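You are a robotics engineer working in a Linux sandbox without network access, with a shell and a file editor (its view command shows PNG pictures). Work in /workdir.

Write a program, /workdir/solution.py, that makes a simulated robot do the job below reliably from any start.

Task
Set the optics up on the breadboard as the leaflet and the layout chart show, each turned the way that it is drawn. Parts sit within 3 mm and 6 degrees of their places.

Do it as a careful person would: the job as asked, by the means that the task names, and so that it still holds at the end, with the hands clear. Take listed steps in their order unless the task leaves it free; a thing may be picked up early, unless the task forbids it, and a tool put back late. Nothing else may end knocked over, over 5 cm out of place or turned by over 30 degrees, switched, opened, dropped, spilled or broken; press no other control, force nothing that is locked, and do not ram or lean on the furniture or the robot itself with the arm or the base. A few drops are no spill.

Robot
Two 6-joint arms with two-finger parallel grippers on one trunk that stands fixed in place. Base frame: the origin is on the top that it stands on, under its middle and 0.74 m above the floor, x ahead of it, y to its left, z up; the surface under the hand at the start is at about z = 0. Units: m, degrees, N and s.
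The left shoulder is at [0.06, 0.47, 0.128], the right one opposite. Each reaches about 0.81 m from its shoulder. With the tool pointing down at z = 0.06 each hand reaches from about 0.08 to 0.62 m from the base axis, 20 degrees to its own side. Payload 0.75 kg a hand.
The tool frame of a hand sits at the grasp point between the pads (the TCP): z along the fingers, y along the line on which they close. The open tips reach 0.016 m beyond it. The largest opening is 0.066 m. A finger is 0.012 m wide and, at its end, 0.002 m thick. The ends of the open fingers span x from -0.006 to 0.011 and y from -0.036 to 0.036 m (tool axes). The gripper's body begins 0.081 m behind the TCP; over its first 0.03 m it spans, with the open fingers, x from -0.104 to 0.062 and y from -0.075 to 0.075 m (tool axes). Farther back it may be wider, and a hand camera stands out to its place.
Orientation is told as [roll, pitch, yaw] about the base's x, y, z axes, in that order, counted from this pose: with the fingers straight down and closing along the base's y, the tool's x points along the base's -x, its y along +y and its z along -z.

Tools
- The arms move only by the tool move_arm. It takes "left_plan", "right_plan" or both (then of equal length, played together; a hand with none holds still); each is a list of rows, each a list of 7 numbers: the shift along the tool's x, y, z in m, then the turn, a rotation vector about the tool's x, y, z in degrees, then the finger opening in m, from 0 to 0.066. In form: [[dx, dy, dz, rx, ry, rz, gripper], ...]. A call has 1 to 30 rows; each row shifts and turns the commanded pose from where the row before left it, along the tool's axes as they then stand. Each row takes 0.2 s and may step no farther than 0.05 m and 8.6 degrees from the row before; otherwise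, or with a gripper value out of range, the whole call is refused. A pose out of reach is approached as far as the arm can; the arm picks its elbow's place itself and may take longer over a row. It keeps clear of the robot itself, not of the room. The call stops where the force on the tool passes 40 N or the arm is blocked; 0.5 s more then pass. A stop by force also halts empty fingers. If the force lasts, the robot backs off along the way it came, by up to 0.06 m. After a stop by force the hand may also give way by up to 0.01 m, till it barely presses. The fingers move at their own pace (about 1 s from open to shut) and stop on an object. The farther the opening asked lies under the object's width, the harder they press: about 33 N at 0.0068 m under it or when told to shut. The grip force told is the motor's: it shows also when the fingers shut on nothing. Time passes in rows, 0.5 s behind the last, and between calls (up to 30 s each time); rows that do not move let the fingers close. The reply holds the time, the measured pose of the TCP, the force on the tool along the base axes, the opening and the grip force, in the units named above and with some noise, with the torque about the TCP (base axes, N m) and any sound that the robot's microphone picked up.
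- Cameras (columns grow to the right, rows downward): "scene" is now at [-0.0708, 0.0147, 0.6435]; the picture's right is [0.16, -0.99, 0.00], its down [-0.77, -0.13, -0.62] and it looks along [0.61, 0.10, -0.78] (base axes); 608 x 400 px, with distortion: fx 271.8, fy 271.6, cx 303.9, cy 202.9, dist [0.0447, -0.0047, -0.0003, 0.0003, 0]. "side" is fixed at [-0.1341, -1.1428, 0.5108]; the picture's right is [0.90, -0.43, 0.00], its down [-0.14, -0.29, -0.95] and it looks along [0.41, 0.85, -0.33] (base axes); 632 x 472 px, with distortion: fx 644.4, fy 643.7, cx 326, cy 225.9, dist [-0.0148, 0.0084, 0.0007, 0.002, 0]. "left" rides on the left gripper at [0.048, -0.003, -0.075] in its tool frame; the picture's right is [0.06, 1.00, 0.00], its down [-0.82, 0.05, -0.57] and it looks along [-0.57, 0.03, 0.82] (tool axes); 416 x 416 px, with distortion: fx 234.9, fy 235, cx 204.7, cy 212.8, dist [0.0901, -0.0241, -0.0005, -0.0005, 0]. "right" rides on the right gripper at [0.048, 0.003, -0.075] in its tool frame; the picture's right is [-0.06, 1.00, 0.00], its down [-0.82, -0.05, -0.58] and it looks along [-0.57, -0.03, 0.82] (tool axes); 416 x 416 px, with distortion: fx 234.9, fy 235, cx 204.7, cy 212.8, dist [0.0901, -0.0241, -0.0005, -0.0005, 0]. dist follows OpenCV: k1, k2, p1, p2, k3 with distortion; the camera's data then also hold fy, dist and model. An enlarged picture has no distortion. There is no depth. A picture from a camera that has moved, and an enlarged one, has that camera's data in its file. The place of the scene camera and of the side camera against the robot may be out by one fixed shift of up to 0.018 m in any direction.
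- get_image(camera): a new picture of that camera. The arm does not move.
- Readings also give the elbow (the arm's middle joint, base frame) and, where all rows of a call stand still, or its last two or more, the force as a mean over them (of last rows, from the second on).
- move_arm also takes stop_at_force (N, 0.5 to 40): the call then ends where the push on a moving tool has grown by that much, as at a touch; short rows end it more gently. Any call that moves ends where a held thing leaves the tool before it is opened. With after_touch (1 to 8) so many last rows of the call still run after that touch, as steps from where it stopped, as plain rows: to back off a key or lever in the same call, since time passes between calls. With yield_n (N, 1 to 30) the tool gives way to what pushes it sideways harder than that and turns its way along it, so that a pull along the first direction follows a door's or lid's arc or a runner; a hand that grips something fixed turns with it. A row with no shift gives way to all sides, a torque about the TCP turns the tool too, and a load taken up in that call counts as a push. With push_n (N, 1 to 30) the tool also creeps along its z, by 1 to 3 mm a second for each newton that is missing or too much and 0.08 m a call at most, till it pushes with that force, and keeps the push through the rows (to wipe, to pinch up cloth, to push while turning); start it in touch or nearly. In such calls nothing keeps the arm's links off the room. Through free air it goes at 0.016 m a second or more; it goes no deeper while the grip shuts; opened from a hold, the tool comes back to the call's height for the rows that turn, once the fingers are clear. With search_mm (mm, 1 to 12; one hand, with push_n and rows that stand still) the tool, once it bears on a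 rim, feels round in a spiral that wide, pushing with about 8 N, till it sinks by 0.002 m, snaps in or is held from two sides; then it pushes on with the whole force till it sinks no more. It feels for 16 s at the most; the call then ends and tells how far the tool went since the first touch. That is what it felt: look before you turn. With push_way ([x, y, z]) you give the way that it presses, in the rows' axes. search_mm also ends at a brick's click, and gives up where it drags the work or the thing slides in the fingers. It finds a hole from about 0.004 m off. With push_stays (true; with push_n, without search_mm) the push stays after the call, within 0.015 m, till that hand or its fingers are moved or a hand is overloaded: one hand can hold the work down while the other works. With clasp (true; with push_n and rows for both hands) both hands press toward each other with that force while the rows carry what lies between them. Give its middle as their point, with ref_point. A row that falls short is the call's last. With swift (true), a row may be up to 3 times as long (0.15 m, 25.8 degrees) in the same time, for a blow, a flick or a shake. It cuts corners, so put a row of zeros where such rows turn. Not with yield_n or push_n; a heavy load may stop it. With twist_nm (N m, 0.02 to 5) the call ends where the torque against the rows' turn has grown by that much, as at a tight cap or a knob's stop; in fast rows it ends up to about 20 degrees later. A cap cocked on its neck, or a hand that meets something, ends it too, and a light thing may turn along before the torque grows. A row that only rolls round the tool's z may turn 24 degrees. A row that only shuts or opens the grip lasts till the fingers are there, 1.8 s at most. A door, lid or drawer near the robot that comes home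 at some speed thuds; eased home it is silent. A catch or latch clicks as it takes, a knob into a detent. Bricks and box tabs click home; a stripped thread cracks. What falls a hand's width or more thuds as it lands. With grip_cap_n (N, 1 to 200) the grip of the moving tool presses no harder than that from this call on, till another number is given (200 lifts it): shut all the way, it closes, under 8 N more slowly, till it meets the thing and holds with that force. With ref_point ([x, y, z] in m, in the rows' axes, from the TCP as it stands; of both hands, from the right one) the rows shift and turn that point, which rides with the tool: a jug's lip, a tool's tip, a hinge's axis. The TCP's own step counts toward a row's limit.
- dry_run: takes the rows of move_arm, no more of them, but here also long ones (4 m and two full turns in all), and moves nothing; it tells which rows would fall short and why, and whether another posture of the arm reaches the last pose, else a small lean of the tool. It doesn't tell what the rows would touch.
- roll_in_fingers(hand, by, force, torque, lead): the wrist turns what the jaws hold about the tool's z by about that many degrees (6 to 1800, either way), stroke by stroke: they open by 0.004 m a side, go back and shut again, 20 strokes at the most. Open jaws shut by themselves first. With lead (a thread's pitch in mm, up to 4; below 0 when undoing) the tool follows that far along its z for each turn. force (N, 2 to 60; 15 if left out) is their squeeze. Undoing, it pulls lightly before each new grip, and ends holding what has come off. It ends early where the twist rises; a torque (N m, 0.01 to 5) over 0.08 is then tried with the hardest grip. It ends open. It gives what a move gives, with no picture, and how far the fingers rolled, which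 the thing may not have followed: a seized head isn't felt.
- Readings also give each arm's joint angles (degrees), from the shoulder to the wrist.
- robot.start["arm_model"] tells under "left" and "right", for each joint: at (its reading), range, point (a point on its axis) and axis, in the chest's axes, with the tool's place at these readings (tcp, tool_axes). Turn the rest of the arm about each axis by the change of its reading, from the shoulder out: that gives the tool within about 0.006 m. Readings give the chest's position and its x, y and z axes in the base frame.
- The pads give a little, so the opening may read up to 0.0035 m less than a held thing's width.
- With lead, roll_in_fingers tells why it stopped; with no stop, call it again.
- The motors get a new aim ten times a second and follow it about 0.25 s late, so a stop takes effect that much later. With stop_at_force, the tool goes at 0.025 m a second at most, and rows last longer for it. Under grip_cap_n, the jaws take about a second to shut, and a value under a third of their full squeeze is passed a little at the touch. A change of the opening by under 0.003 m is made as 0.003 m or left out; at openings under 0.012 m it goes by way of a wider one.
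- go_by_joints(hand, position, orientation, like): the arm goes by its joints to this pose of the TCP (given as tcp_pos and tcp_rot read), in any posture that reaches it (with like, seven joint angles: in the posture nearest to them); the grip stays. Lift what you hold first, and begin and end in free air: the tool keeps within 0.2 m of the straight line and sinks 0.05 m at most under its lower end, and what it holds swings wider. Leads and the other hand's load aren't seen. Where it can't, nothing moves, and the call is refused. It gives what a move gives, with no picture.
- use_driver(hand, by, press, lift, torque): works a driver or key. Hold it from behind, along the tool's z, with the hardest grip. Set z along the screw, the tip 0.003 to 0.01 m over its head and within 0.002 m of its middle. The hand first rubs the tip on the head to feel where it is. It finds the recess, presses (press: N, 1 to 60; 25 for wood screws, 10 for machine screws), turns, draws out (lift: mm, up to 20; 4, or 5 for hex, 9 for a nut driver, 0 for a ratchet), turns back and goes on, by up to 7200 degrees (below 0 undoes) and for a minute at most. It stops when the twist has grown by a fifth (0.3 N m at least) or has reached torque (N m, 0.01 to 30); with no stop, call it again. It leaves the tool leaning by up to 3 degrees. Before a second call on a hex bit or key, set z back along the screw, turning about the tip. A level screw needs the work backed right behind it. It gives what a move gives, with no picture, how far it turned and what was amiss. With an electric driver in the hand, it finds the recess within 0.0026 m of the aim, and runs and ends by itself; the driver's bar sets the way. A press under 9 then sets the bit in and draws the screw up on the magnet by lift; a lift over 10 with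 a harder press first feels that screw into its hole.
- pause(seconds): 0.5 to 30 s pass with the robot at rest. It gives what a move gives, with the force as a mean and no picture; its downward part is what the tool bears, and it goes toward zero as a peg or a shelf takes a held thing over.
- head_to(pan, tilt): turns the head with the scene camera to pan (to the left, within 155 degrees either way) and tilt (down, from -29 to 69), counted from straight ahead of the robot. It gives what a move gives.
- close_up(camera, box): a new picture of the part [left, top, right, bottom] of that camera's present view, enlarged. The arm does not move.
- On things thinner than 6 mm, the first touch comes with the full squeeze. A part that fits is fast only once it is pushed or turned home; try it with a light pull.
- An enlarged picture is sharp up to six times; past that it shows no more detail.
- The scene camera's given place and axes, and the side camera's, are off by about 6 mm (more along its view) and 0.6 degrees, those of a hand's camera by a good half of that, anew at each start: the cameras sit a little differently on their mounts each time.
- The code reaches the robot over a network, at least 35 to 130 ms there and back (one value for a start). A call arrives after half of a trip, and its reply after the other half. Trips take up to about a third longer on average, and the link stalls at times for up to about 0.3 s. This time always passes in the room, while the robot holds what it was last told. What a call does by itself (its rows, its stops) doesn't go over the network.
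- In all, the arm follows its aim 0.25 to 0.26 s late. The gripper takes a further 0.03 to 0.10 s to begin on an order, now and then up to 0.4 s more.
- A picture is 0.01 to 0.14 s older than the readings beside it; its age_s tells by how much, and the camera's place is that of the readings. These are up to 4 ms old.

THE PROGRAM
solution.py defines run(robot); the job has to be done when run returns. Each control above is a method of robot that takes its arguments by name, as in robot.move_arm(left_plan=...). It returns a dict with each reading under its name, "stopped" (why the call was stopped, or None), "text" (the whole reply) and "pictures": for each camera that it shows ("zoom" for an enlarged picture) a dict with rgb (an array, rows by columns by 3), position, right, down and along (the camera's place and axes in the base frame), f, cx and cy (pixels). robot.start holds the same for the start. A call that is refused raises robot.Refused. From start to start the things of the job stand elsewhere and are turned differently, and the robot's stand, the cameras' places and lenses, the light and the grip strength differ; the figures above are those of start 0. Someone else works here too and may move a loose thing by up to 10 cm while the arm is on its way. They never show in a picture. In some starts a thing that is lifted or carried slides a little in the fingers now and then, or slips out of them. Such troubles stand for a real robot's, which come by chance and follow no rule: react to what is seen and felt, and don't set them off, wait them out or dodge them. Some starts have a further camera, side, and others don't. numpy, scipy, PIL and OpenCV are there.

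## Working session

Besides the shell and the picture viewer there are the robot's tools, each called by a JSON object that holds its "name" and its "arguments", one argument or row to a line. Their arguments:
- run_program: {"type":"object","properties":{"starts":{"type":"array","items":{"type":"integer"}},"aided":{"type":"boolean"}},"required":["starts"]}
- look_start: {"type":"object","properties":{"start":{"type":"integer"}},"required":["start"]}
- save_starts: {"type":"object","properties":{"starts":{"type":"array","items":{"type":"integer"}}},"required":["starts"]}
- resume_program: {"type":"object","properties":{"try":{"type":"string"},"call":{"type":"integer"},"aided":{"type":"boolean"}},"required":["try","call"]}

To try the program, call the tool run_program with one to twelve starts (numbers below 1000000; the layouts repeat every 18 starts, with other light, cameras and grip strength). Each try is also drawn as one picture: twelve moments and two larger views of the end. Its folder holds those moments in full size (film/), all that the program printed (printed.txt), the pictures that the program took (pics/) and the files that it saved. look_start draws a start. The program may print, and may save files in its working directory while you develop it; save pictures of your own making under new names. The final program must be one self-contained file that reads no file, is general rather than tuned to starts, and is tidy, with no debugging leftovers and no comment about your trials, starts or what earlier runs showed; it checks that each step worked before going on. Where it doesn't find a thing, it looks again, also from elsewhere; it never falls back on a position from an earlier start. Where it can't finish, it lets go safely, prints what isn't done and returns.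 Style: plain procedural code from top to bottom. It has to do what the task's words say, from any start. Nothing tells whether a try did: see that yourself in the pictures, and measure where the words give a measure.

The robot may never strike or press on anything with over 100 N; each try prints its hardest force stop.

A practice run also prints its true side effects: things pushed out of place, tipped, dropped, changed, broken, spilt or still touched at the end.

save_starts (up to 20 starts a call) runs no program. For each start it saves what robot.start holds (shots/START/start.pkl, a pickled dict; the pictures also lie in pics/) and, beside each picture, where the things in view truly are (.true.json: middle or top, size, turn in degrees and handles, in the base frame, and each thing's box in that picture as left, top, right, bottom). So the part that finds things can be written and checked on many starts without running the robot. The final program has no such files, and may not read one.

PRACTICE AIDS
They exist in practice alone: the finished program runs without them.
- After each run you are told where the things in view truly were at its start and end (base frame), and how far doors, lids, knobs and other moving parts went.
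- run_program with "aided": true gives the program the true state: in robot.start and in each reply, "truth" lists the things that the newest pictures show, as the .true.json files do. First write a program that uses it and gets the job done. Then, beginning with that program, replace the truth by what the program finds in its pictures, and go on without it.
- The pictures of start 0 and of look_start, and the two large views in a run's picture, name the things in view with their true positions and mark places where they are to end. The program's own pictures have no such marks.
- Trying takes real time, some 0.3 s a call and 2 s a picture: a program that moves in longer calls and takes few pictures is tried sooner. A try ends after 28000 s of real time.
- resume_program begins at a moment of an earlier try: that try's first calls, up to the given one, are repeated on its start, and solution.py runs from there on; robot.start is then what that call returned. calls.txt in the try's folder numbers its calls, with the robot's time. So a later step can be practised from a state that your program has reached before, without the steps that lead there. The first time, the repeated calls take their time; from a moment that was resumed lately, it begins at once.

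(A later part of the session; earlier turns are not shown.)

```bash
cd /workdir; cat src/a_geo.py src/b_shapes.py
```

```text
"""Sets the optics up on the breadboard, step by step as the leaflet shows.

The program carries shape models of the bench and of the parts. It fits them to the camera pictures, plans
collision-free pick-and-place moves among them, and checks every move by sight.

Lengths are in metres, except in the model tables, which are in millimetres. Poses are 4 x 4 matrices in the
frame of the breadboard: the origin is on the table under its middle, x points away from the robot, y to the left.
"""
from functools import lru_cache

import cv2
import numpy as np
from scipy import ndimage
from scipy.optimize import least_squares
from scipy.sparse.csgraph import dijkstra
from scipy.spatial import ConvexHull
from scipy.spatial.transform import Rotation

MM = 0.001


# ---------------------------------------------------------------------------------------------------- poses

def pose(rotation, place=(0, 0, 0)):
    """A pose, or a stack of poses, from rotation matrices and places."""
    T = np.zeros(np.broadcast_shapes(np.shape(rotation)[:-2], np.shape(place)[:-1]) + (4, 4))
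    T[..., :3, :3], T[..., :3, 3], T[..., 3, 3] = rotation, place, 1
    return T


def shift(x=0.0, y=0.0, z=0.0):
    return pose(np.eye(3), np.stack(np.broadcast_arrays(x, y, z), -1))


def spin(axis, radians):
    """Rotation matrices about the axis 'x', 'y' or 'z'."""
    k = 'xyz'.index(axis)
    i, j = (k + 1) % 3, (k + 2) % 3
    R = np.zeros(np.shape(radians) + (3, 3))
    R[..., k, k] = 1
    R[..., i, i] = R[..., j, j] = np.cos(radians)
    R[..., j, i], R[..., i, j] = np.sin(radians), -np.sin(radians)
    return R


def turn(axis, degrees):
    return pose(spin(axis, np.radians(degrees)))


def inverse(T):
    R = np.swapaxes(T[..., :3, :3], -1, -2)
    return pose(R, -(R @ T[..., :3, 3:])[..., 0])


def carry(T, points):
    """The points (a table, or a single one) as the pose or poses carry them."""
    place = T[..., :3, 3] if np.ndim(points) == 1 else T[..., None, :3, 3]
    return points @ np.swapaxes(T[..., :3, :3], -1, -2) + place


def nudge(step):
    """The pose that belongs to a shift and a rotation vector."""
    return pose(Rotation.from_rotvec(step[..., 3:]).as_matrix(), step[..., :3])


def gap(A, B):
    """The shift and the rotation vector that lead from A to B, in the axes of A."""
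    D = inverse(A) @ B
    return np.concatenate([D[..., :3, 3], Rotation.from_matrix(D[..., :3, :3]).as_rotvec()], -1)


def length(vectors):
    return np.linalg.norm(vectors, axis=-1)


def unit(vectors):
    return vectors / (length(vectors)[..., None] + 1e-12)


def lattice(*axes):
    """All combinations of the given values, one in each row."""
    return np.stack(np.meshgrid(*axes, indexing='ij'), -1).reshape(-1, len(axes))


def spread(reach, step):
    """Values from -reach to reach, zero among them."""
    count = round(reach / step)
    return np.arange(-count, count + 1) * step


def directions(count):
    """Unit vectors spread evenly over the sphere."""
    k = np.arange(count) + 0.5
    z, around = 1 - 2 * k / count, k * np.pi * (3 - 5 ** 0.5)
    return np.c_[np.sqrt(1 - z * z) * np.cos(around), np.sqrt(1 - z * z) * np.sin(around), z]


def heading(way):
    """Poses whose z axis points along the given directions."""
    return pose(spin('z', np.arctan2(way[..., 1], way[..., 0])) @ spin('y', np.arccos(unit(way)[..., 2])))


def stack(poses):
    return poses.reshape(-1, 4, 4)
from a_geo import *


# --------------------------------------------------------------------------------------------------- shapes
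# A model is made of pieces: convex solids, and flat marks that are painted on them.

FAR = 0.06


def solid(corners, paint):
    return dict(points=np.array(corners, float) * MM, paint=paint, facing=None)


def box(centre, size, paint, chamfer=0.0):
    signs = lattice((-1, 1), (-1, 1), (-1, 1))
    corners = np.concatenate([signs * (np.array(size) / 2 - chamfer * (1 - row)) for row in np.eye(3)])
    return solid(np.unique(corners, axis=0) + centre, paint)


def circle(axis, centre, diameter, sides):
    angles = (np.arange(sides) + 0.5) * 2 * np.pi / sides
    radius = diameter / 2 * (1 + (np.pi / sides) ** 2 / 3)
    rim = np.c_[np.zeros(sides), radius * np.cos(angles), radius * np.sin(angles)]
    return np.roll(rim, 'xyz'.index(axis), axis=1) + centre


def rod(axis, centre, diameter, span, paint, sides=20):
    along = np.eye(3)['xyz'.index(axis)] * span / 2
    rim = circle(axis, centre, diameter, sides)
    return solid(np.r_[rim - along, rim + along], paint)


def mark(outline, facing, paint):
    return dict(points=np.array(outline, float) * MM, paint=paint, facing=np.array(facing, float))


def spot(axis, side, centre, diameter, paint, sides=16):
    return mark(circle(axis, centre, diameter, sides), side * np.eye(3)['xyz'.index(axis)], paint)


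def patch(x, y, z, dx, dy, paint):
    corners = [[x + a * dx / 2, y + b * dy / 2, z] for a, b in ((-1, -1), (1, -1), (1, 1), (-1, 1))]
    return mark(corners, (0, 0, 1), paint)


def edges_of(pieces, spacing):
    """Points along all edges, each with the edge's direction and the normals of the faces beside it."""
    lines = []
    for piece in pieces:
        points, facing = piece['points'], piece['facing']
        if facing is not None:
            lines += [np.r_[a, b, facing, facing] for a, b in zip(points, np.roll(points, -1, 0))]
            continue
        hull = ConvexHull(points)
        normal = hull.equations[:, :3]
        for i, (corners, beside) in enumerate(zip(hull.simplices, hull.neighbors)):
            for c, j in enumerate(beside):
                if j > i and normal[i] @ normal[j] < 0.9999:
                    lines.append(np.r_[points[np.delete(corners, c)].ravel(), normal[i], normal[j]])
    start, end, left, right = np.split(np.array(lines), 4, axis=1)
    count = np.maximum(1, np.round(length(end - start) / spacing)).astype(int)
    k = np.repeat(np.arange(len(count)), count)
    along = np.concatenate([(np.arange(n) + 0.5) / n for n in count])
    bend = (left * right).sum(1)[k]
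    painted = bend > 0.99999
    return dict(at=start[k] + along[:, None] * (end - start)[k], way=unit(end - start)[k], left=left[k],
                right=right[k], sharp=painted | (bend < 0.75), lift=left[k] * painted[:, None] * 0.0015,
                weight=(length(end - start) / count / MM)[k])


def skin_of(pieces, spacing):
    """Points scattered over all faces, each with its normal, its paint and the area that it stands for."""
    random = np.random.default_rng(0)
    at, normal, paint = np.zeros((0, 3)), np.zeros((0, 3)), np.zeros(0, str)
    for piece in pieces:
        points = piece['points']
        if piece['facing'] is None:
            hull = ConvexHull(points)
            triangles, facing = points[hull.simplices], hull.equations[:, :3]
        else:
            triangles = np.stack([points, np.roll(points, 1, 0), 0 * points + points.mean(0)], 1)
            facing = np.tile(piece['facing'], (len(points), 1))
        area = np.cumsum(length(np.cross(triangles[:, 1] - triangles[:, 0], triangles[:, 2] - triangles[:, 0]))) / 2
        k = np.searchsorted(area, np.arange(spacing ** 2 / 2, area[-1], spacing ** 2))
        new = np.einsum('ij,ijk->ik', random.dirichlet(np.ones(3), len(k)), triangles[k])
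        keep = np.ones(len(at), bool)
        if piece['facing'] is not None:
            outline = ConvexHull(np.r_[points - 0.002 * piece['facing'], points + 0.002 * piece['facing']])
            keep = (at @ outline.equations[:, :3].T + outline.equations[:, 3]).max(1) > 0
        at, normal = np.r_[at[keep], new], np.r_[normal[keep], facing[k]]
        paint = np.r_[paint[keep], [piece['paint']] * len(k)]
    return dict(at=at, normal=normal, paint=paint, weight=(spacing / MM) ** 2)


def distance_grid(solids, faces, step):
    """Signed distances to the solids on a grid that reaches FAR beyond them."""
    corners = np.concatenate(solids)
    origin = corners.min(0) - FAR
    grid = np.full(np.ceil((corners.max(0) + FAR - origin) / step).astype(int) + 1, FAR, 'f4')
    for points, planes in zip(solids, faces):
        first = ((points.min(0) - origin) / step).astype(int) - 4
        last = ((points.max(0) - origin) / step).astype(int) + 6
        x, y, z = np.ix_(*[origin[i] + step * np.arange(first[i], last[i]) for i in range(3)])
        block = grid[tuple(map(slice, first, last))]
        away = np.full(block.shape, -FAR)
        for a, b, c, d in planes:
            np.maximum(away, a * x + b * y + (c * z + d), out=away)
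        np.minimum(block, away, out=block)
    rough = ndimage.distance_transform_edt(grid > step / 2) * step
    return dict(grid=np.where(rough > 2.5 * step, rough, grid).clip(None, FAR).astype('f4'), origin=origin, step=step)


def build(pieces, spacing=0.002):
    """Everything that seeing and planning need to know about a shape."""
    solids = [piece['points'] for piece in pieces if piece['facing'] is None]
    faces = [np.unique(ConvexHull(points).equations.round(6) + 0.0, axis=0) for points in solids]
    corners = np.concatenate(solids)
    centre = (corners.min(0) + corners.max(0)) / 2
    middles = np.array([points.mean(0) for points in solids])
    return dict(pieces=pieces, faces=faces, middles=middles, corners=corners, centre=centre,
                radii=np.array([length(points - middle).max() for points, middle in zip(solids, middles)]),
                radius=length(corners - centre).max(), edges=edges_of(pieces, spacing),
                skin=skin_of(pieces, 1.5 * spacing), **distance_grid(solids, faces, spacing))


def distance(model, points):
    """How far points in the model's frame lie outside it, up to FAR."""
    cells = (points - model['origin']) / model['step']
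    within = ((cells > 0) & (cells < np.array(model['grid'].shape) - 1)).all(-1)
    away = np.full(within.shape, FAR)
    away[within] = ndimage.map_coordinates(model['grid'], cells[within].T, order=1, prefilter=False)
    return away


def shadowed(model, points, eye):
    """Which points the model's solids hide from the eye, all in the model's frame."""
    hidden = np.zeros(len(points), bool)
    rays, toward = eye - points, eye - model['middles']
    near = length(toward) ** 2 - (unit(rays) @ toward.T) ** 2 < model['radii'] ** 2
    for i in np.flatnonzero(near.any(0)):
        k, planes = np.flatnonzero(near[:, i] & ~hidden), model['faces'][i]
        slope = rays[k] @ planes[:, :3].T + 1e-12
        t = -(points[k] @ planes[:, :3].T + planes[:, 3] + 1e-4) / slope
        hidden[k] = np.where(slope < 0, t, 0).max(1).clip(0) < np.where(slope > 0, t, 1).min(1).clip(None, 1)
    return hidden
```

```bash
cd /workdir; cat src/c_models.py
```

```text
from b_shapes import *


# -------------------------------------------------------------------------------------- the job and its things

# The leaflet's steps. For each part: its place on the layout chart (mm) and the way that it faces (degrees).
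STEPS = [
    [('iris', 100, -40, 90), ('half-wave plate', 100, 30, 90), ('isolator', 100, 100, -90),
     ('fibre collimator', 100, 170, -90)],
    [('lens', 0, -100, 0), ('photodiode', 52, -100, 180), ('mirror', 100, -170, 135), ('mirror', -55, -170, 45)],
    [('quarter-wave plate', -55, 75, 90), ('filter', -55, 125, 90), ('mirror', -55, 175, -90)],
    [('vapour cell', -55, -8, 90), ('beam dump', -112, -100, 0), ('splitter cube', -55, -100, 0)],
    [('shield', -55, -8, 90)],
]
RINGS = {'iris': 'brass', 'half-wave plate': 'blue', 'quarter-wave plate': 'orange', 'lens': 'white'}
POSTED = [*RINGS, 'fibre collimator', 'photodiode', 'mirror', 'beam dump']
TWO_FACED = [*RINGS, 'filter', 'vapour cell', 'splitter cube', 'shield']
TRAY_FLOOR = {'isolator': 68.6, 'filter': 63.7, 'splitter cube': 66.7, 'vapour cell': 67.7, 'shield': 67.6}

BOARD, RACK, HOLDER, COLLAR = 12.7, 7.6, 29.1, 22.8
# Post holders: place, height of the plate under them, and the way that the thumbscrew points.
HOLDERS = ([(x, y, BOARD, 1, 0) for x, y in
            ((100, 170), (100, 30), (100, -40), (100, -170), (-55, -170), (-55, 75), (-55, 175))]
           + [(x, -100, BOARD, 0, -1) for x in (52, 0, -112)]
           + [(44 * i, y - 35 * (-1) ** i, RACK, 0, (-1) ** i) for y in (-305, 305) for i in range(-2, 3)])
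# Trays: place, height of the rim, size.
TRAYS = [(100, 100, 74.6, 31.4, 46.9, 10), (-55, 125, 69.8, 42, 22, 10), (-55, -100, 72.7, 36, 36.2, 10),
         (-55, -8, 72.8, 33.6, 76.1, 5.2)]
LABELS = [(71.2, 170.4, 35.4), (71.2, 100.2, 52.7), (71.2, 30.2, 52.7), (71.2, -39.8, 29.8), (64.3, -178, 41.2),
          (48.1, -61.9, 35.4), (0.3, -64, 29.8), (-26.6, -135.8, 29.8), (-83.7, 175.3, 41.2), (-83.7, 74.2, 52.7),
          (-90.7, -174.1, 41.2), (-102.7, 124.4, 41.2), (-102.7, -4.8, 81.8), (-119.7, -64, 29.8)]
BEAM_LINES = [(100.2, 0, 3, 340), (-54.8, 2.5, 3, 345), (22.5, -170, 155, 3), (-31, -100, 162, 3)]


def bench_pieces():
    """The breadboard and the two racks, with their holders, trays and markings."""
    pieces = [box((0, 0, BOARD / 2), (280, 420, BOARD), 'steel', 0.8), box((-55, -8, 66.1), (42.6, 85, 3), 'black')]
    pieces += [box((0, y, RACK / 2), (240, 120, RACK), 'dark', 0.8) for y in (-305, 305)]
    for x, y, z, a, b in HOLDERS:
        pieces += [rod('z', (x, y, z + 2), 30, 4, 'steel'), rod('z', (x, y, z + HOLDER / 2), 24.3, HOLDER, 'black'),
                   spot('z', 1, (x, y, z + HOLDER - 0.3), 13.3, 'hollow'),
                   rod('x' if a else 'y', (x + a * 18.9, y + b * 18.9, z + 17.8), 10.6, 5.3, 'black', 8)]
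    for x, y, z, dx, dy, dz in TRAYS:
        pieces += [rod('z', (x, y, BOARD + 1.7), 30.4, 3.4, 'steel'),
                   rod('z', (x, y, (BOARD + z - 6) / 2), 24.3, z - 6 - BOARD, 'steel'),
                   box((x, y, z - dz / 2), (dx, dy, dz), 'black'), patch(x, y, z, dx - 3.4, dy - 3.4, 'hollow')]
    pieces += [patch(x, y, BOARD, 12, width, 'white') for x, y, width in LABELS]
    pieces += [patch(x, y, BOARD, dx, dy, 'red') for x, y, dx, dy in BEAM_LINES]
    for x, y in lattice(np.arange(-112.5, 113, 25), np.arange(-187.5, 188, 25)):
        uncovered = all(abs(x - a) > 10 or abs(y - b) > width / 2 + 4 for a, b, width in LABELS)
        if uncovered and all(np.hypot(x - holder[0], y - holder[1]) > 18 for holder in HOLDERS):
            pieces.append(spot('z', 1, (x, y, BOARD), 5.15, 'black', 8))
    return pieces


def both_ends(x, z, diameter, paint):
    return [spot('x', side, (side * x, 0, z), diameter, paint) for side in (1, -1)]


def head_pieces(kind):
    """What sits on top of a part's post."""
    if kind in RINGS:
        lever = [rod('z', (0, 0, 83.6), 3.7, 11.2, 'steel', 8)] if kind == 'iris' else []
        return [rod('x', (0, 0, 62), 37.1, 11.9, RINGS[kind], 28), box((0, 0, 43.8), (11, 13.5, 4), RINGS[kind]),
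                *both_ends(5.95, 62, 24, 'glass'), *lever]
    if kind == 'fibre collimator':
        return [box((0, 0, 62), (12, 34, 32.2), 'green', 2.7), rod('x', (8.85, 0, 62), 17.7, 17.7, 'steel'),
                spot('x', 1, (17.7, 0, 62), 9.7, 'glass'), rod('x', (-7.8, 0, 62), 9, 15.6, 'black', 8)]
    if kind == 'photodiode':
        return [box((-2, 0, 62), (20, 30, 40), 'red', 2), rod('x', (6.5, 0, 62), 20.7, 13, 'steel'),
                spot('x', 1, (13, 0, 62), 11.5, 'black'), rod('z', (-2, 0, 86.3), 7.8, 12.6, 'steel', 12)]
    if kind == 'beam dump':
        fins = [rod('x', (x, 0, 62), 30.8, 1.9, 'black') for x in range(-11, 10, 5)]
        return [*fins, rod('x', (-2.9, 0, 62), 21.6, 25.8, 'black'), rod('x', (13.45, 0, 62), 21.6, 6.9, 'bright'),
                spot('x', 1, (16.9, 0, 62), 11.5, 'black'), box((0, 0, 46), (13.8, 12.1, 8), 'black')]
    screws = [piece for s in (12, -12) for piece in
              (rod('x', (-21.9, s, 62 + s), 11.4, 6.8, 'black', 8), rod('x', (-16, s, 62 + s), 4, 5, 'brass', 6))]
    return [box((-10.5, 0, 62), (8, 38, 40), 'steel', 1.8), box((-1.5, 0, 62), (7.4, 36, 34.2), 'steel', 1.8),
            box((-4.2, 0, 43.1), (19.6, 16, 3), 'steel'), rod('x', (1.6, 0, 62), 29.7, 3.2, 'black'),
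            spot('x', 1, (3.2, 0, 62), 25, 'glass', 20), *screws]


def part_pieces(kind):
    """A part in its own frame: the origin under its foot, z up, x the way that it faces."""
    if kind in POSTED:
        return [rod('z', (0, 0, 21.5), 12.4, 43, 'steel'), rod('z', (0, 0, 25), 20.8, 4.4, 'steel'), *head_pieces(kind)]
    if kind == 'isolator':
        arrow = [(-16.9, -2.8), (1.8, -2.8), (1.8, -8.9), (17, 0), (1.8, 8.9), (1.8, 2.8), (-16.9, 2.8)]
        return [box((0, 0, 13), (40, 26, 26), 'yellow', 1.5), rod('x', (0, 0, 13), 12.1, 46, 'steel', 12),
                mark([(x, y, 26) for x, y in arrow], (0, 0, 1), 'black')]
    if kind == 'splitter cube':
        diagonal = [(14, -11.5, 30), (-11.5, 14, 30), (-14, 11.5, 30), (11.5, -14, 30)]
        return [box((0, 0, 15), (30, 30, 30), 'purple', 1.5), mark(diagonal, (0, 0, 1), 'white'),
                *both_ends(15, 15, 16.8, 'black'), *[spot('y', s, (0, 15 * s, 15), 16.8, 'black') for s in (1, -1)]]
    if kind == 'vapour cell':
        caps = [box((x, 0, 13.5), (8, 27, 27), 'white') for x in (31, -31)]
        return [rod('x', (0, 0, 13.5), 24.8, 56, 'glass'), *caps, *both_ends(35, 13.5, 17.6, 'black')]
    if kind == 'filter':
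        return [box((0, 0, 18), (16, 36, 36), 'brown', 1.5), *both_ends(8, 18, 23.1, 'glass')]
    return [box((0, 0, 16.4), (82.6, 40.4, 32.8), 'grey'), *both_ends(41.3, 14.1, 8.2, 'black'),
            mark(patch(0, 0, 0, 79, 37, 'black')['points'] / MM, (0, 0, -1), 'black')]


def finger_pieces():
    """One finger in the tool's frame, with its tip at y = 0."""
    sections = [(16.5, -1.8, 8.2, 0, 1.4), (-30, -19.3, 17.4, 4.9, 22.4), (-50, -29, 29, 6, 27), (-62, -29, 29, 6, 27)]
    corners = [(x, y, z) for z, x0, x1, y0, y1 in sections for x in (x0, x1) for y in (y0, y1)]
    return [solid(corners, 'black'), box((0, 16.5, -71.5), (40, 23, 19), 'black')]


@lru_cache(None)
def model_of(kind):
    if kind == 'bench':
        return build(bench_pieces(), 0.0025)
    if kind == 'easel':
        corners = [(x, y, z) for x, z in ((0, 0), (160, 265), (193, 0)) for y in (-210, 210)]
        return build([solid(corners, 'white')], 0.006)
    if kind == 'arm base':
        return build([rod('z', (0, 0, 6), 216, 12, 'black'), rod('z', (0, 0, 90), 128, 180, 'black'),
                      box((-120, 0, 35), (130, 130, 70), 'black')], 0.006)
    if kind == 'mast':
        return build([rod('z', (0, 0, 35), 100, 70, 'black'), rod('z', (-20, 0, 300), 90, 600, 'black')], 0.006)
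    if kind == 'left finger':
        return build(finger_pieces())
    if kind == 'right finger':
        return build([dict(piece, points=piece['points'] * (1, -1, 1)) for piece in finger_pieces()])
    return build(part_pieces(kind))


def body(kind, T, **more):
    """A thing at a pose."""
    return dict(kind=kind, model=model_of(kind), T=T, **more)


def middle_of(thing):
    return carry(thing['T'], thing['model']['centre'])


def plate_height(points):
    """The height of the table, the racks or the board under the points."""
    x, y = np.abs(points[..., 0]) / MM, np.abs(points[..., 1]) / MM
    return (BOARD * ((x < 140) & (y < 210)) + RACK * ((x < 120) & (np.abs(y - 305) < 60))) * MM


def seat_pose(kind, x, y, facing):
    """The pose of a part that is seated in the holder or tray at this place."""
    z = TRAY_FLOOR.get(kind, (BOARD if abs(y) < 210 else RACK) + HOLDER - COLLAR)
    return shift(x * MM, y * MM, z * MM) @ turn('z', facing)


def twins(kind, T):
    """The poses in which the part looks just as it does in this one."""
    return T @ turn('z', np.array([0, 180] if kind in TWO_FACED else [0]))


@lru_cache(None)
def resting_ways(kind):
    """The directions in a part's frame that can point up when it rests on a flat top, upright first."""
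    model = model_of(kind)
    solids = [piece['points'] for piece in model['pieces'] if piece['facing'] is None]
    weight_centre = np.average(model['middles'], axis=0, weights=[ConvexHull(points).volume for points in solids])
    flats, others = -ConvexHull(model['corners']).equations[:, :3], directions(2000)
    flat_height, other_height = [((weight_centre - model['corners']) @ ups.T).max(0) for ups in (flats, others)]
    ways = [np.array([0, 0, 1.0])]
    for i in np.argsort(flat_height):
        steady = flat_height[i] <= other_height[others @ flats[i] > 0.98].min()
        if steady and max(flats[i] @ way for way in ways) < 0.97:
            ways.append(flats[i])
    return np.array(ways)


def rested(kind, ways, facings):
    """Poses of a part with these ways up and these turns, its middle over the origin and its lowest point on z = 0."""
    model = model_of(kind)
    T = stack(turn('z', facings)[None] @ inverse(heading(ways))[:, None]) @ shift(*-model['centre'])
    T[:, 2, 3] -= carry(T, model['corners'])[..., 2].min(1)
    return T
```

```bash
cd /workdir; cat src/d_arm.py
```

```text
from c_models import *


# ----------------------------------------------------------------------------------------------- the arms

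HANDS = {'left': 1, 'right': -1}
DOWN = turn('y', 180)
UPPER_ARM, FOREARM, WRIST = np.array([0.05955, 0, 0.3]), 0.3, 0.1997
FINGERTIP = np.array([3.2, 0, 16.5]) * MM
WIDEST = 0.066
LOWEST = np.radians([-165, -95, 24, -160, 17, -163])
HIGHEST = np.radians([165, 63, 160, 160, 117, 163])
# How far each joint gives way per newton metre, and how far friction holds it back.
SAG = np.radians([0, 0.135, 0.16, 0.68, 0.65, 0])
PLAY = np.radians([0.24, 0.52, 0.42, 0.1, 0.08, 0.35])


class Mishap(Exception):
    """A step did not go as planned; the program looks again and plans anew."""


def links(q):
    """The axes of the upper arm, the forearm and the tool, and the places of the elbow and the wrist."""
    upper = spin('z', q[..., 0]) @ spin('y', q[..., 1])
    fore = upper @ spin('y', q[..., 2]) @ spin('z', q[..., 3])
    elbow = upper @ UPPER_ARM
    return upper, fore, fore @ spin('y', q[..., 4]) @ spin('z', q[..., 5]), elbow, elbow + FOREARM * fore[..., 2]


def forward(q):
    """The pose of the tool against the shoulder."""
    _, _, tool, _, wrist = links(q)
    return pose(tool, wrist + WRIST * tool[..., 2])


def backward(T):
    """The joint angles for a pose of the tool against the shoulder, with the elbow up."""
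    wrist = T[..., :3, 3] - WRIST * T[..., :3, 2]
    upper, bend = length(UPPER_ARM), np.arctan2(UPPER_ARM[0], UPPER_ARM[2])
    reach = length(wrist).clip(0.02, upper + FOREARM)
    q0 = np.arctan2(wrist[..., 1], wrist[..., 0])
    q1 = (np.arctan2(length(wrist[..., :2]), wrist[..., 2]) - bend
          - np.arccos(((reach ** 2 + upper ** 2 - FOREARM ** 2) / (2 * reach * upper)).clip(-1, 1)))
    q2 = np.arccos(((reach ** 2 - upper ** 2 - FOREARM ** 2) / (2 * upper * FOREARM)).clip(-1, 1)) + bend
    R = spin('y', -q1 - q2) @ spin('z', -q0) @ T[..., :3, :3]
    return np.stack([q0, q1, q2, np.arctan2(R[..., 1, 2], R[..., 0, 2]), np.arccos(R[..., 2, 2].clip(-1, 1)),
                     np.arctan2(R[..., 2, 1], -R[..., 2, 0])], -1)


def torques(q):
    """What the arm's own weight puts on each joint."""
    upper, fore, tool, elbow, wrist = links(q)
    at_wrist = np.cross(0.09 * tool[..., 2], [0, 0, -8.8])
    at_elbow = at_wrist + np.cross(wrist - elbow, [0, 0, -12.7])
    at_shoulder = at_elbow + np.cross(elbow, [0, 0, -21.7])
    zero = np.zeros(q.shape[:-1])
    return np.stack([zero, (at_shoulder * upper[..., 1]).sum(-1), (at_elbow * upper[..., 1]).sum(-1),
                     (at_wrist * fore[..., 2]).sum(-1), (at_wrist * fore[..., 1]).sum(-1), zero], -1)


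def shoulder(hand):
    return shift(0.06, 0.47 * HANDS[hand], 0.128)


def tool_at(arm, q):
    """Where the tool truly is when the joints read q."""
    return arm['base'] @ forward(q + arm['offset'] + arm['flex'] * torques(q))


def joints_for(arm, T):
    """What the joints must read for the tool to be truly at T."""
    q = backward(inverse(arm['base']) @ T) - arm['offset']
    return q - arm['flex'] * torques(q)


def reachable(q):
    return ((q > LOWEST) & (q < HIGHEST)).all(-1)


def note(rig, reply):
    """Takes over the readings of a reply."""
    for hand, arm in rig['arms'].items():
        rotation = Rotation.from_euler('xyz', reply[hand + '_tcp_rot'], degrees=True).as_matrix()
        arm['q'] = backward(inverse(shoulder(hand)) @ pose(rotation, reply[hand + '_tcp_pos']) @ DOWN)
        arm['width'] = reply[hand + '_gripper_width']
    return reply


def go_by_joints(rig, arm, q):
    """Goes to q, and makes sure that the robot's commanded pose is the one that the program counts from."""
    T, side = shoulder(arm['hand']) @ forward(q), -HANDS[arm['hand']]
    angles = Rotation.from_matrix((T @ DOWN)[:3, :3]).as_euler('xyz', degrees=True)
    like = np.degrees([side * q[0], q[1], 0, q[2], side * q[3], q[4], side * q[5]])
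    note(rig, rig['robot'].go_by_joints(hand=arm['hand'], position=T[:3, 3].tolist(), orientation=angles.tolist(),
                                        like=like.tolist()))
    arm['aim'] = q


def send(rig, arm, aims, pace=0.04):
    """Leads the commanded joint angles through the aims, in rows of at most `pace` metres."""
    rows = []
    for q in aims:
        count, excess = 1, np.inf
        while excess > 1:
            T = forward(np.linspace(arm['aim'], q, count + 1))
            steps = gap(T[:-1], T[1:])
            excess = max(length(steps[:, :3]).max() / pace, length(steps[:, 3:]).max() / min(0.145, 8 * pace))
            count = int(np.ceil(count * excess))
        rows += [[*step[:3].tolist(), *np.degrees(step[3:]).tolist(), float(arm['opening'])] for step in steps]
        arm['aim'] = q
    for first in range(0, len(rows), 30):
        reply = note(rig, rig['robot'].move_arm(**{arm['hand'] + '_plan': rows[first:first + 30]}))
        if reply['stopped'] or 'commanded pose' in reply['text']:
            arm['aim'] = arm['q']
            raise Mishap(f"the {arm['hand']} arm was stopped: {reply['stopped']}")


def aim_for(q, coming_from):
    """The command that brings the soft joints to rest at q."""
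    return q - SAG * torques(q) + PLAY * ((q - coming_from) / np.radians(0.3)).clip(-1, 1)


def follow(rig, arm, path, pace=0.04):
    send(rig, arm, aim_for(np.array(path), np.array([arm['q'], *path[:-1]])), pace)


def glide(rig, arm, T, pace=0.012):
    """Moves the tool to T in a straight line."""
    start = tool_at(arm, arm['q'])
    way = gap(start, T)
    shares = np.linspace(0, 1, int(length(way[:3]) / 0.02) + 2)[1:]
    follow(rig, arm, joints_for(arm, start @ nudge(shares[:, None] * way)), pace)


def settle(rig, arm, T, point, sideways, upright=0.002):
    """Brings a point of the tool to where T has it. The wrist, which sticks least, does the fine work."""
    target, push = joints_for(arm, T), np.zeros(6)
    for _ in range(10):
        here = carry(tool_at(arm, arm['q']), point)
        miss = carry(T, point) - here
        if length(miss[:2]) < sideways and abs(miss[2]) < upright:
            return True
        if abs(miss[2]) > upright or length(miss[:2]) > 0.004:
            aim = aim_for(target, arm['q']) + push
            push += 0.4 * (target - arm['q'])
        else:
            lever = (carry(tool_at(arm, arm['q'] + 1e-4 * np.eye(6)[3:5]), point) - here)[:, :2] * 1e4
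            aim = arm['aim'].copy()
            aim[3:5] += 0.7 * np.linalg.solve(lever @ lever.T + 0.002 * np.eye(2), lever @ miss[:2])
        send(rig, arm, [aim, aim])
    return False


def set_fingers(rig, arm, opening):
    arm['opening'] = min(opening, WIDEST)
    send(rig, arm, [arm['aim']])


# ------------------------------------------------------------------------------------------- keeping clear

def hand_balls():
    """Balls that fill the gripper: x, y, z, radius, and the share of the opening by which each moves along y."""
    balls = []
    for z, x0, x1, inner, outer in ((15.5, -2, 8.4, 0, 1.8), (11, -4, 9.3, 0.6, 3.9), (5, -6, 10.5, 1.2, 6.6),
                                    (-2, -9, 12, 2, 9.8), (-10, -12, 13.5, 2.8, 13.4), (-20, -16, 16, 3.5, 18.5),
                                    (-31, -21, 19, 4, 24), (-43, -27, 26, 4, 27), (-56, -31, 31, 4, 29),
                                    (-71, -24, 24, 3, 30)):
        radius = (outer - inner) / 2
        for x in np.linspace(x0 + radius, x1 - radius, 3):
            balls += [(x, side * (inner + radius), z, radius, side / 2) for side in (1, -1)]
    balls += [(x, y, -91, 15, 0) for x, y in lattice((-21, 0, 21), np.linspace(-64, 64, 7))]
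    balls += [(x, y, -122, 24, 0) for x, y in lattice((-91, -72), (-8, 8))]
    balls += [(51, 0, -80, 18, 0), (40, 0, -100, 16, 0), (-48, 0, -108, 20, 0), (0, 0, -130, 38, 0),
              (0, 0, -165, 42, 0), (0, 0, -200, 45, 0)]
    return np.array(balls) * (MM, MM, MM, MM, 1)


BALLS = hand_balls()


def hand_points(tools, opening):
    """The middles of the gripper's balls, for each pose of the tool."""
    across = np.multiply.outer(np.broadcast_to(opening, len(tools)), BALLS[:, 4])
    return carry(tools, BALLS[:, :3]) + across[..., None] * tools[:, None, :3, 1]


def clearances(points, radii, things):
    """The least gap that each set of balls leaves to each thing and, in the last column, to the table."""
    room = np.full((len(points), len(things) + 1), FAR)
    room[:, -1] = (points[..., 2] - radii).min(1).clip(None, FAR)
    low, high = points.min(1), points.max(1)
    for i, thing in enumerate(things):
        corners = carry(thing['T'], thing['model']['corners'])
        near = np.flatnonzero(((low < corners.max(0) + FAR) & (high > corners.min(0) - FAR)).all(1))
        if len(near):
            away = distance(thing['model'], carry(inverse(thing['T']), points[near]))
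            room[near, i] = np.where(away < FAR - MM, away - radii, FAR).min(1)
    return room


def outline_of(kind):
    """A few points that cover a part's surface."""
    model = model_of(kind)
    return np.r_[model['skin']['at'][::10], model['edges']['at'][::12]]


def surroundings(rig, but=None):
    """All that stands or lies about."""
    return rig['fixtures'] + [part for part in rig['parts'] if part is not but and part['T'] is not None]


def arm_room(rig, arm, q):
    """For each posture: the least gap that the arm and its load leave, and the height of their lowest point."""
    tools, held = tool_at(arm, q), arm['held']
    _, _, _, elbow, wrist = links(q + arm['offset'])
    forearm = carry(arm['base'], np.stack([wrist + share * (elbow - wrist) for share in (0.2, 0.4, 0.6)], 1))
    points, radii = [hand_points(tools, arm['width']), forearm], [BALLS[:, 3], np.full(3, 0.04)]
    if held:
        points.append(carry(tools @ arm['grip'], outline_of(held['kind'])))
        radii.append(np.zeros(points[-1].shape[1]))
    points, radii = np.concatenate(points, 1), np.concatenate(radii)
    return clearances(points, radii, surroundings(rig, held)).min(1), (points[..., 2] - radii).min(1)


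def route(rig, arm, goal):
    """Postures that lead to the goal well clear of everything, and high above the parts where that is possible."""
    ends = np.array([arm['q'], goal])
    tools = tool_at(arm, ends)
    inward = unit((arm['base'][:3, 3] - tools[:, :3, 3]) * (1, 1, 0))
    raised = np.concatenate([joints_for(arm, shift(*(pull * inward + (0, 0, rise)).T) @ tools)
                             for pull, rise in lattice((0, 0.03, 0.08, -0.06), (0.03, 0.07, 0.12, 0.2))])
    random = np.random.default_rng(0)
    between = ends[0] + random.random((30, 1)) * (ends[1] - ends[0]) + random.normal(0, 0.2, (30, 6))
    others = np.r_[raised, between - (0, 0.4, -0.2, 0, 0, 0), [parked(arm)]]
    others = others[reachable(others)]
    nodes = np.r_[ends, others[arm_room(rig, arm, others)[0] > 0.004]]
    room, height = arm_room(rig, arm, nodes)
    place = tool_at(arm, nodes)[:, :3, 3]
    lowness = (0.135 - np.minimum.outer(height, height)).clip(0)
    cost = (0.1 + np.abs(nodes - nodes[:, None]).max(-1)
            + 300 * lowness * length((place - place[:, None])[..., :2]))
    passed = set()
    while True:
        total, before = dijkstra(cost, indices=0, return_predecessors=True)
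        if np.isinf(total[1]):
            raise Mishap(f"the {arm['hand']} arm has no free way")
        path = [1]
        while path[0] != 0:
            path.insert(0, before[path[0]])
        for a, b in set(zip(path, path[1:])) - passed:
            q = np.linspace(nodes[a], nodes[b], int(np.abs(nodes[a] - nodes[b]).max() / 0.025) + 2)
            from_ends = length(tool_at(arm, q)[:, None, :3, 3] - place[:2])
            needed = (room[:2] - 0.0015 + 0.12 * from_ends).min(1).clip(None, 0.018)
            if reachable(q[len(q) // 2]) and (arm_room(rig, arm, q)[0] > needed).all():
                passed.add((a, b))
            else:
                cost[a, b] = cost[b, a] = np.inf
        if set(zip(path, path[1:])) <= passed:
            return nodes[path[1:]]


def travel(rig, arm, goal):
    path = route(rig, arm, goal)
    aims = aim_for(path, np.r_[[arm['q']], path[:-1]])
    send(rig, arm, np.repeat(aims, 2, axis=0)[:-1])
    arm['parked'] = False


def parked(arm):
    return backward(shift(0.24, 0.04 * HANDS[arm['hand']], 0.17) @ DOWN)


def park(rig, arm):
    """Takes the arm out of the other one's way and out of the scene camera's view."""
    if not arm['parked']:
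        travel(rig, arm, parked(arm))
        arm['parked'] = True
```

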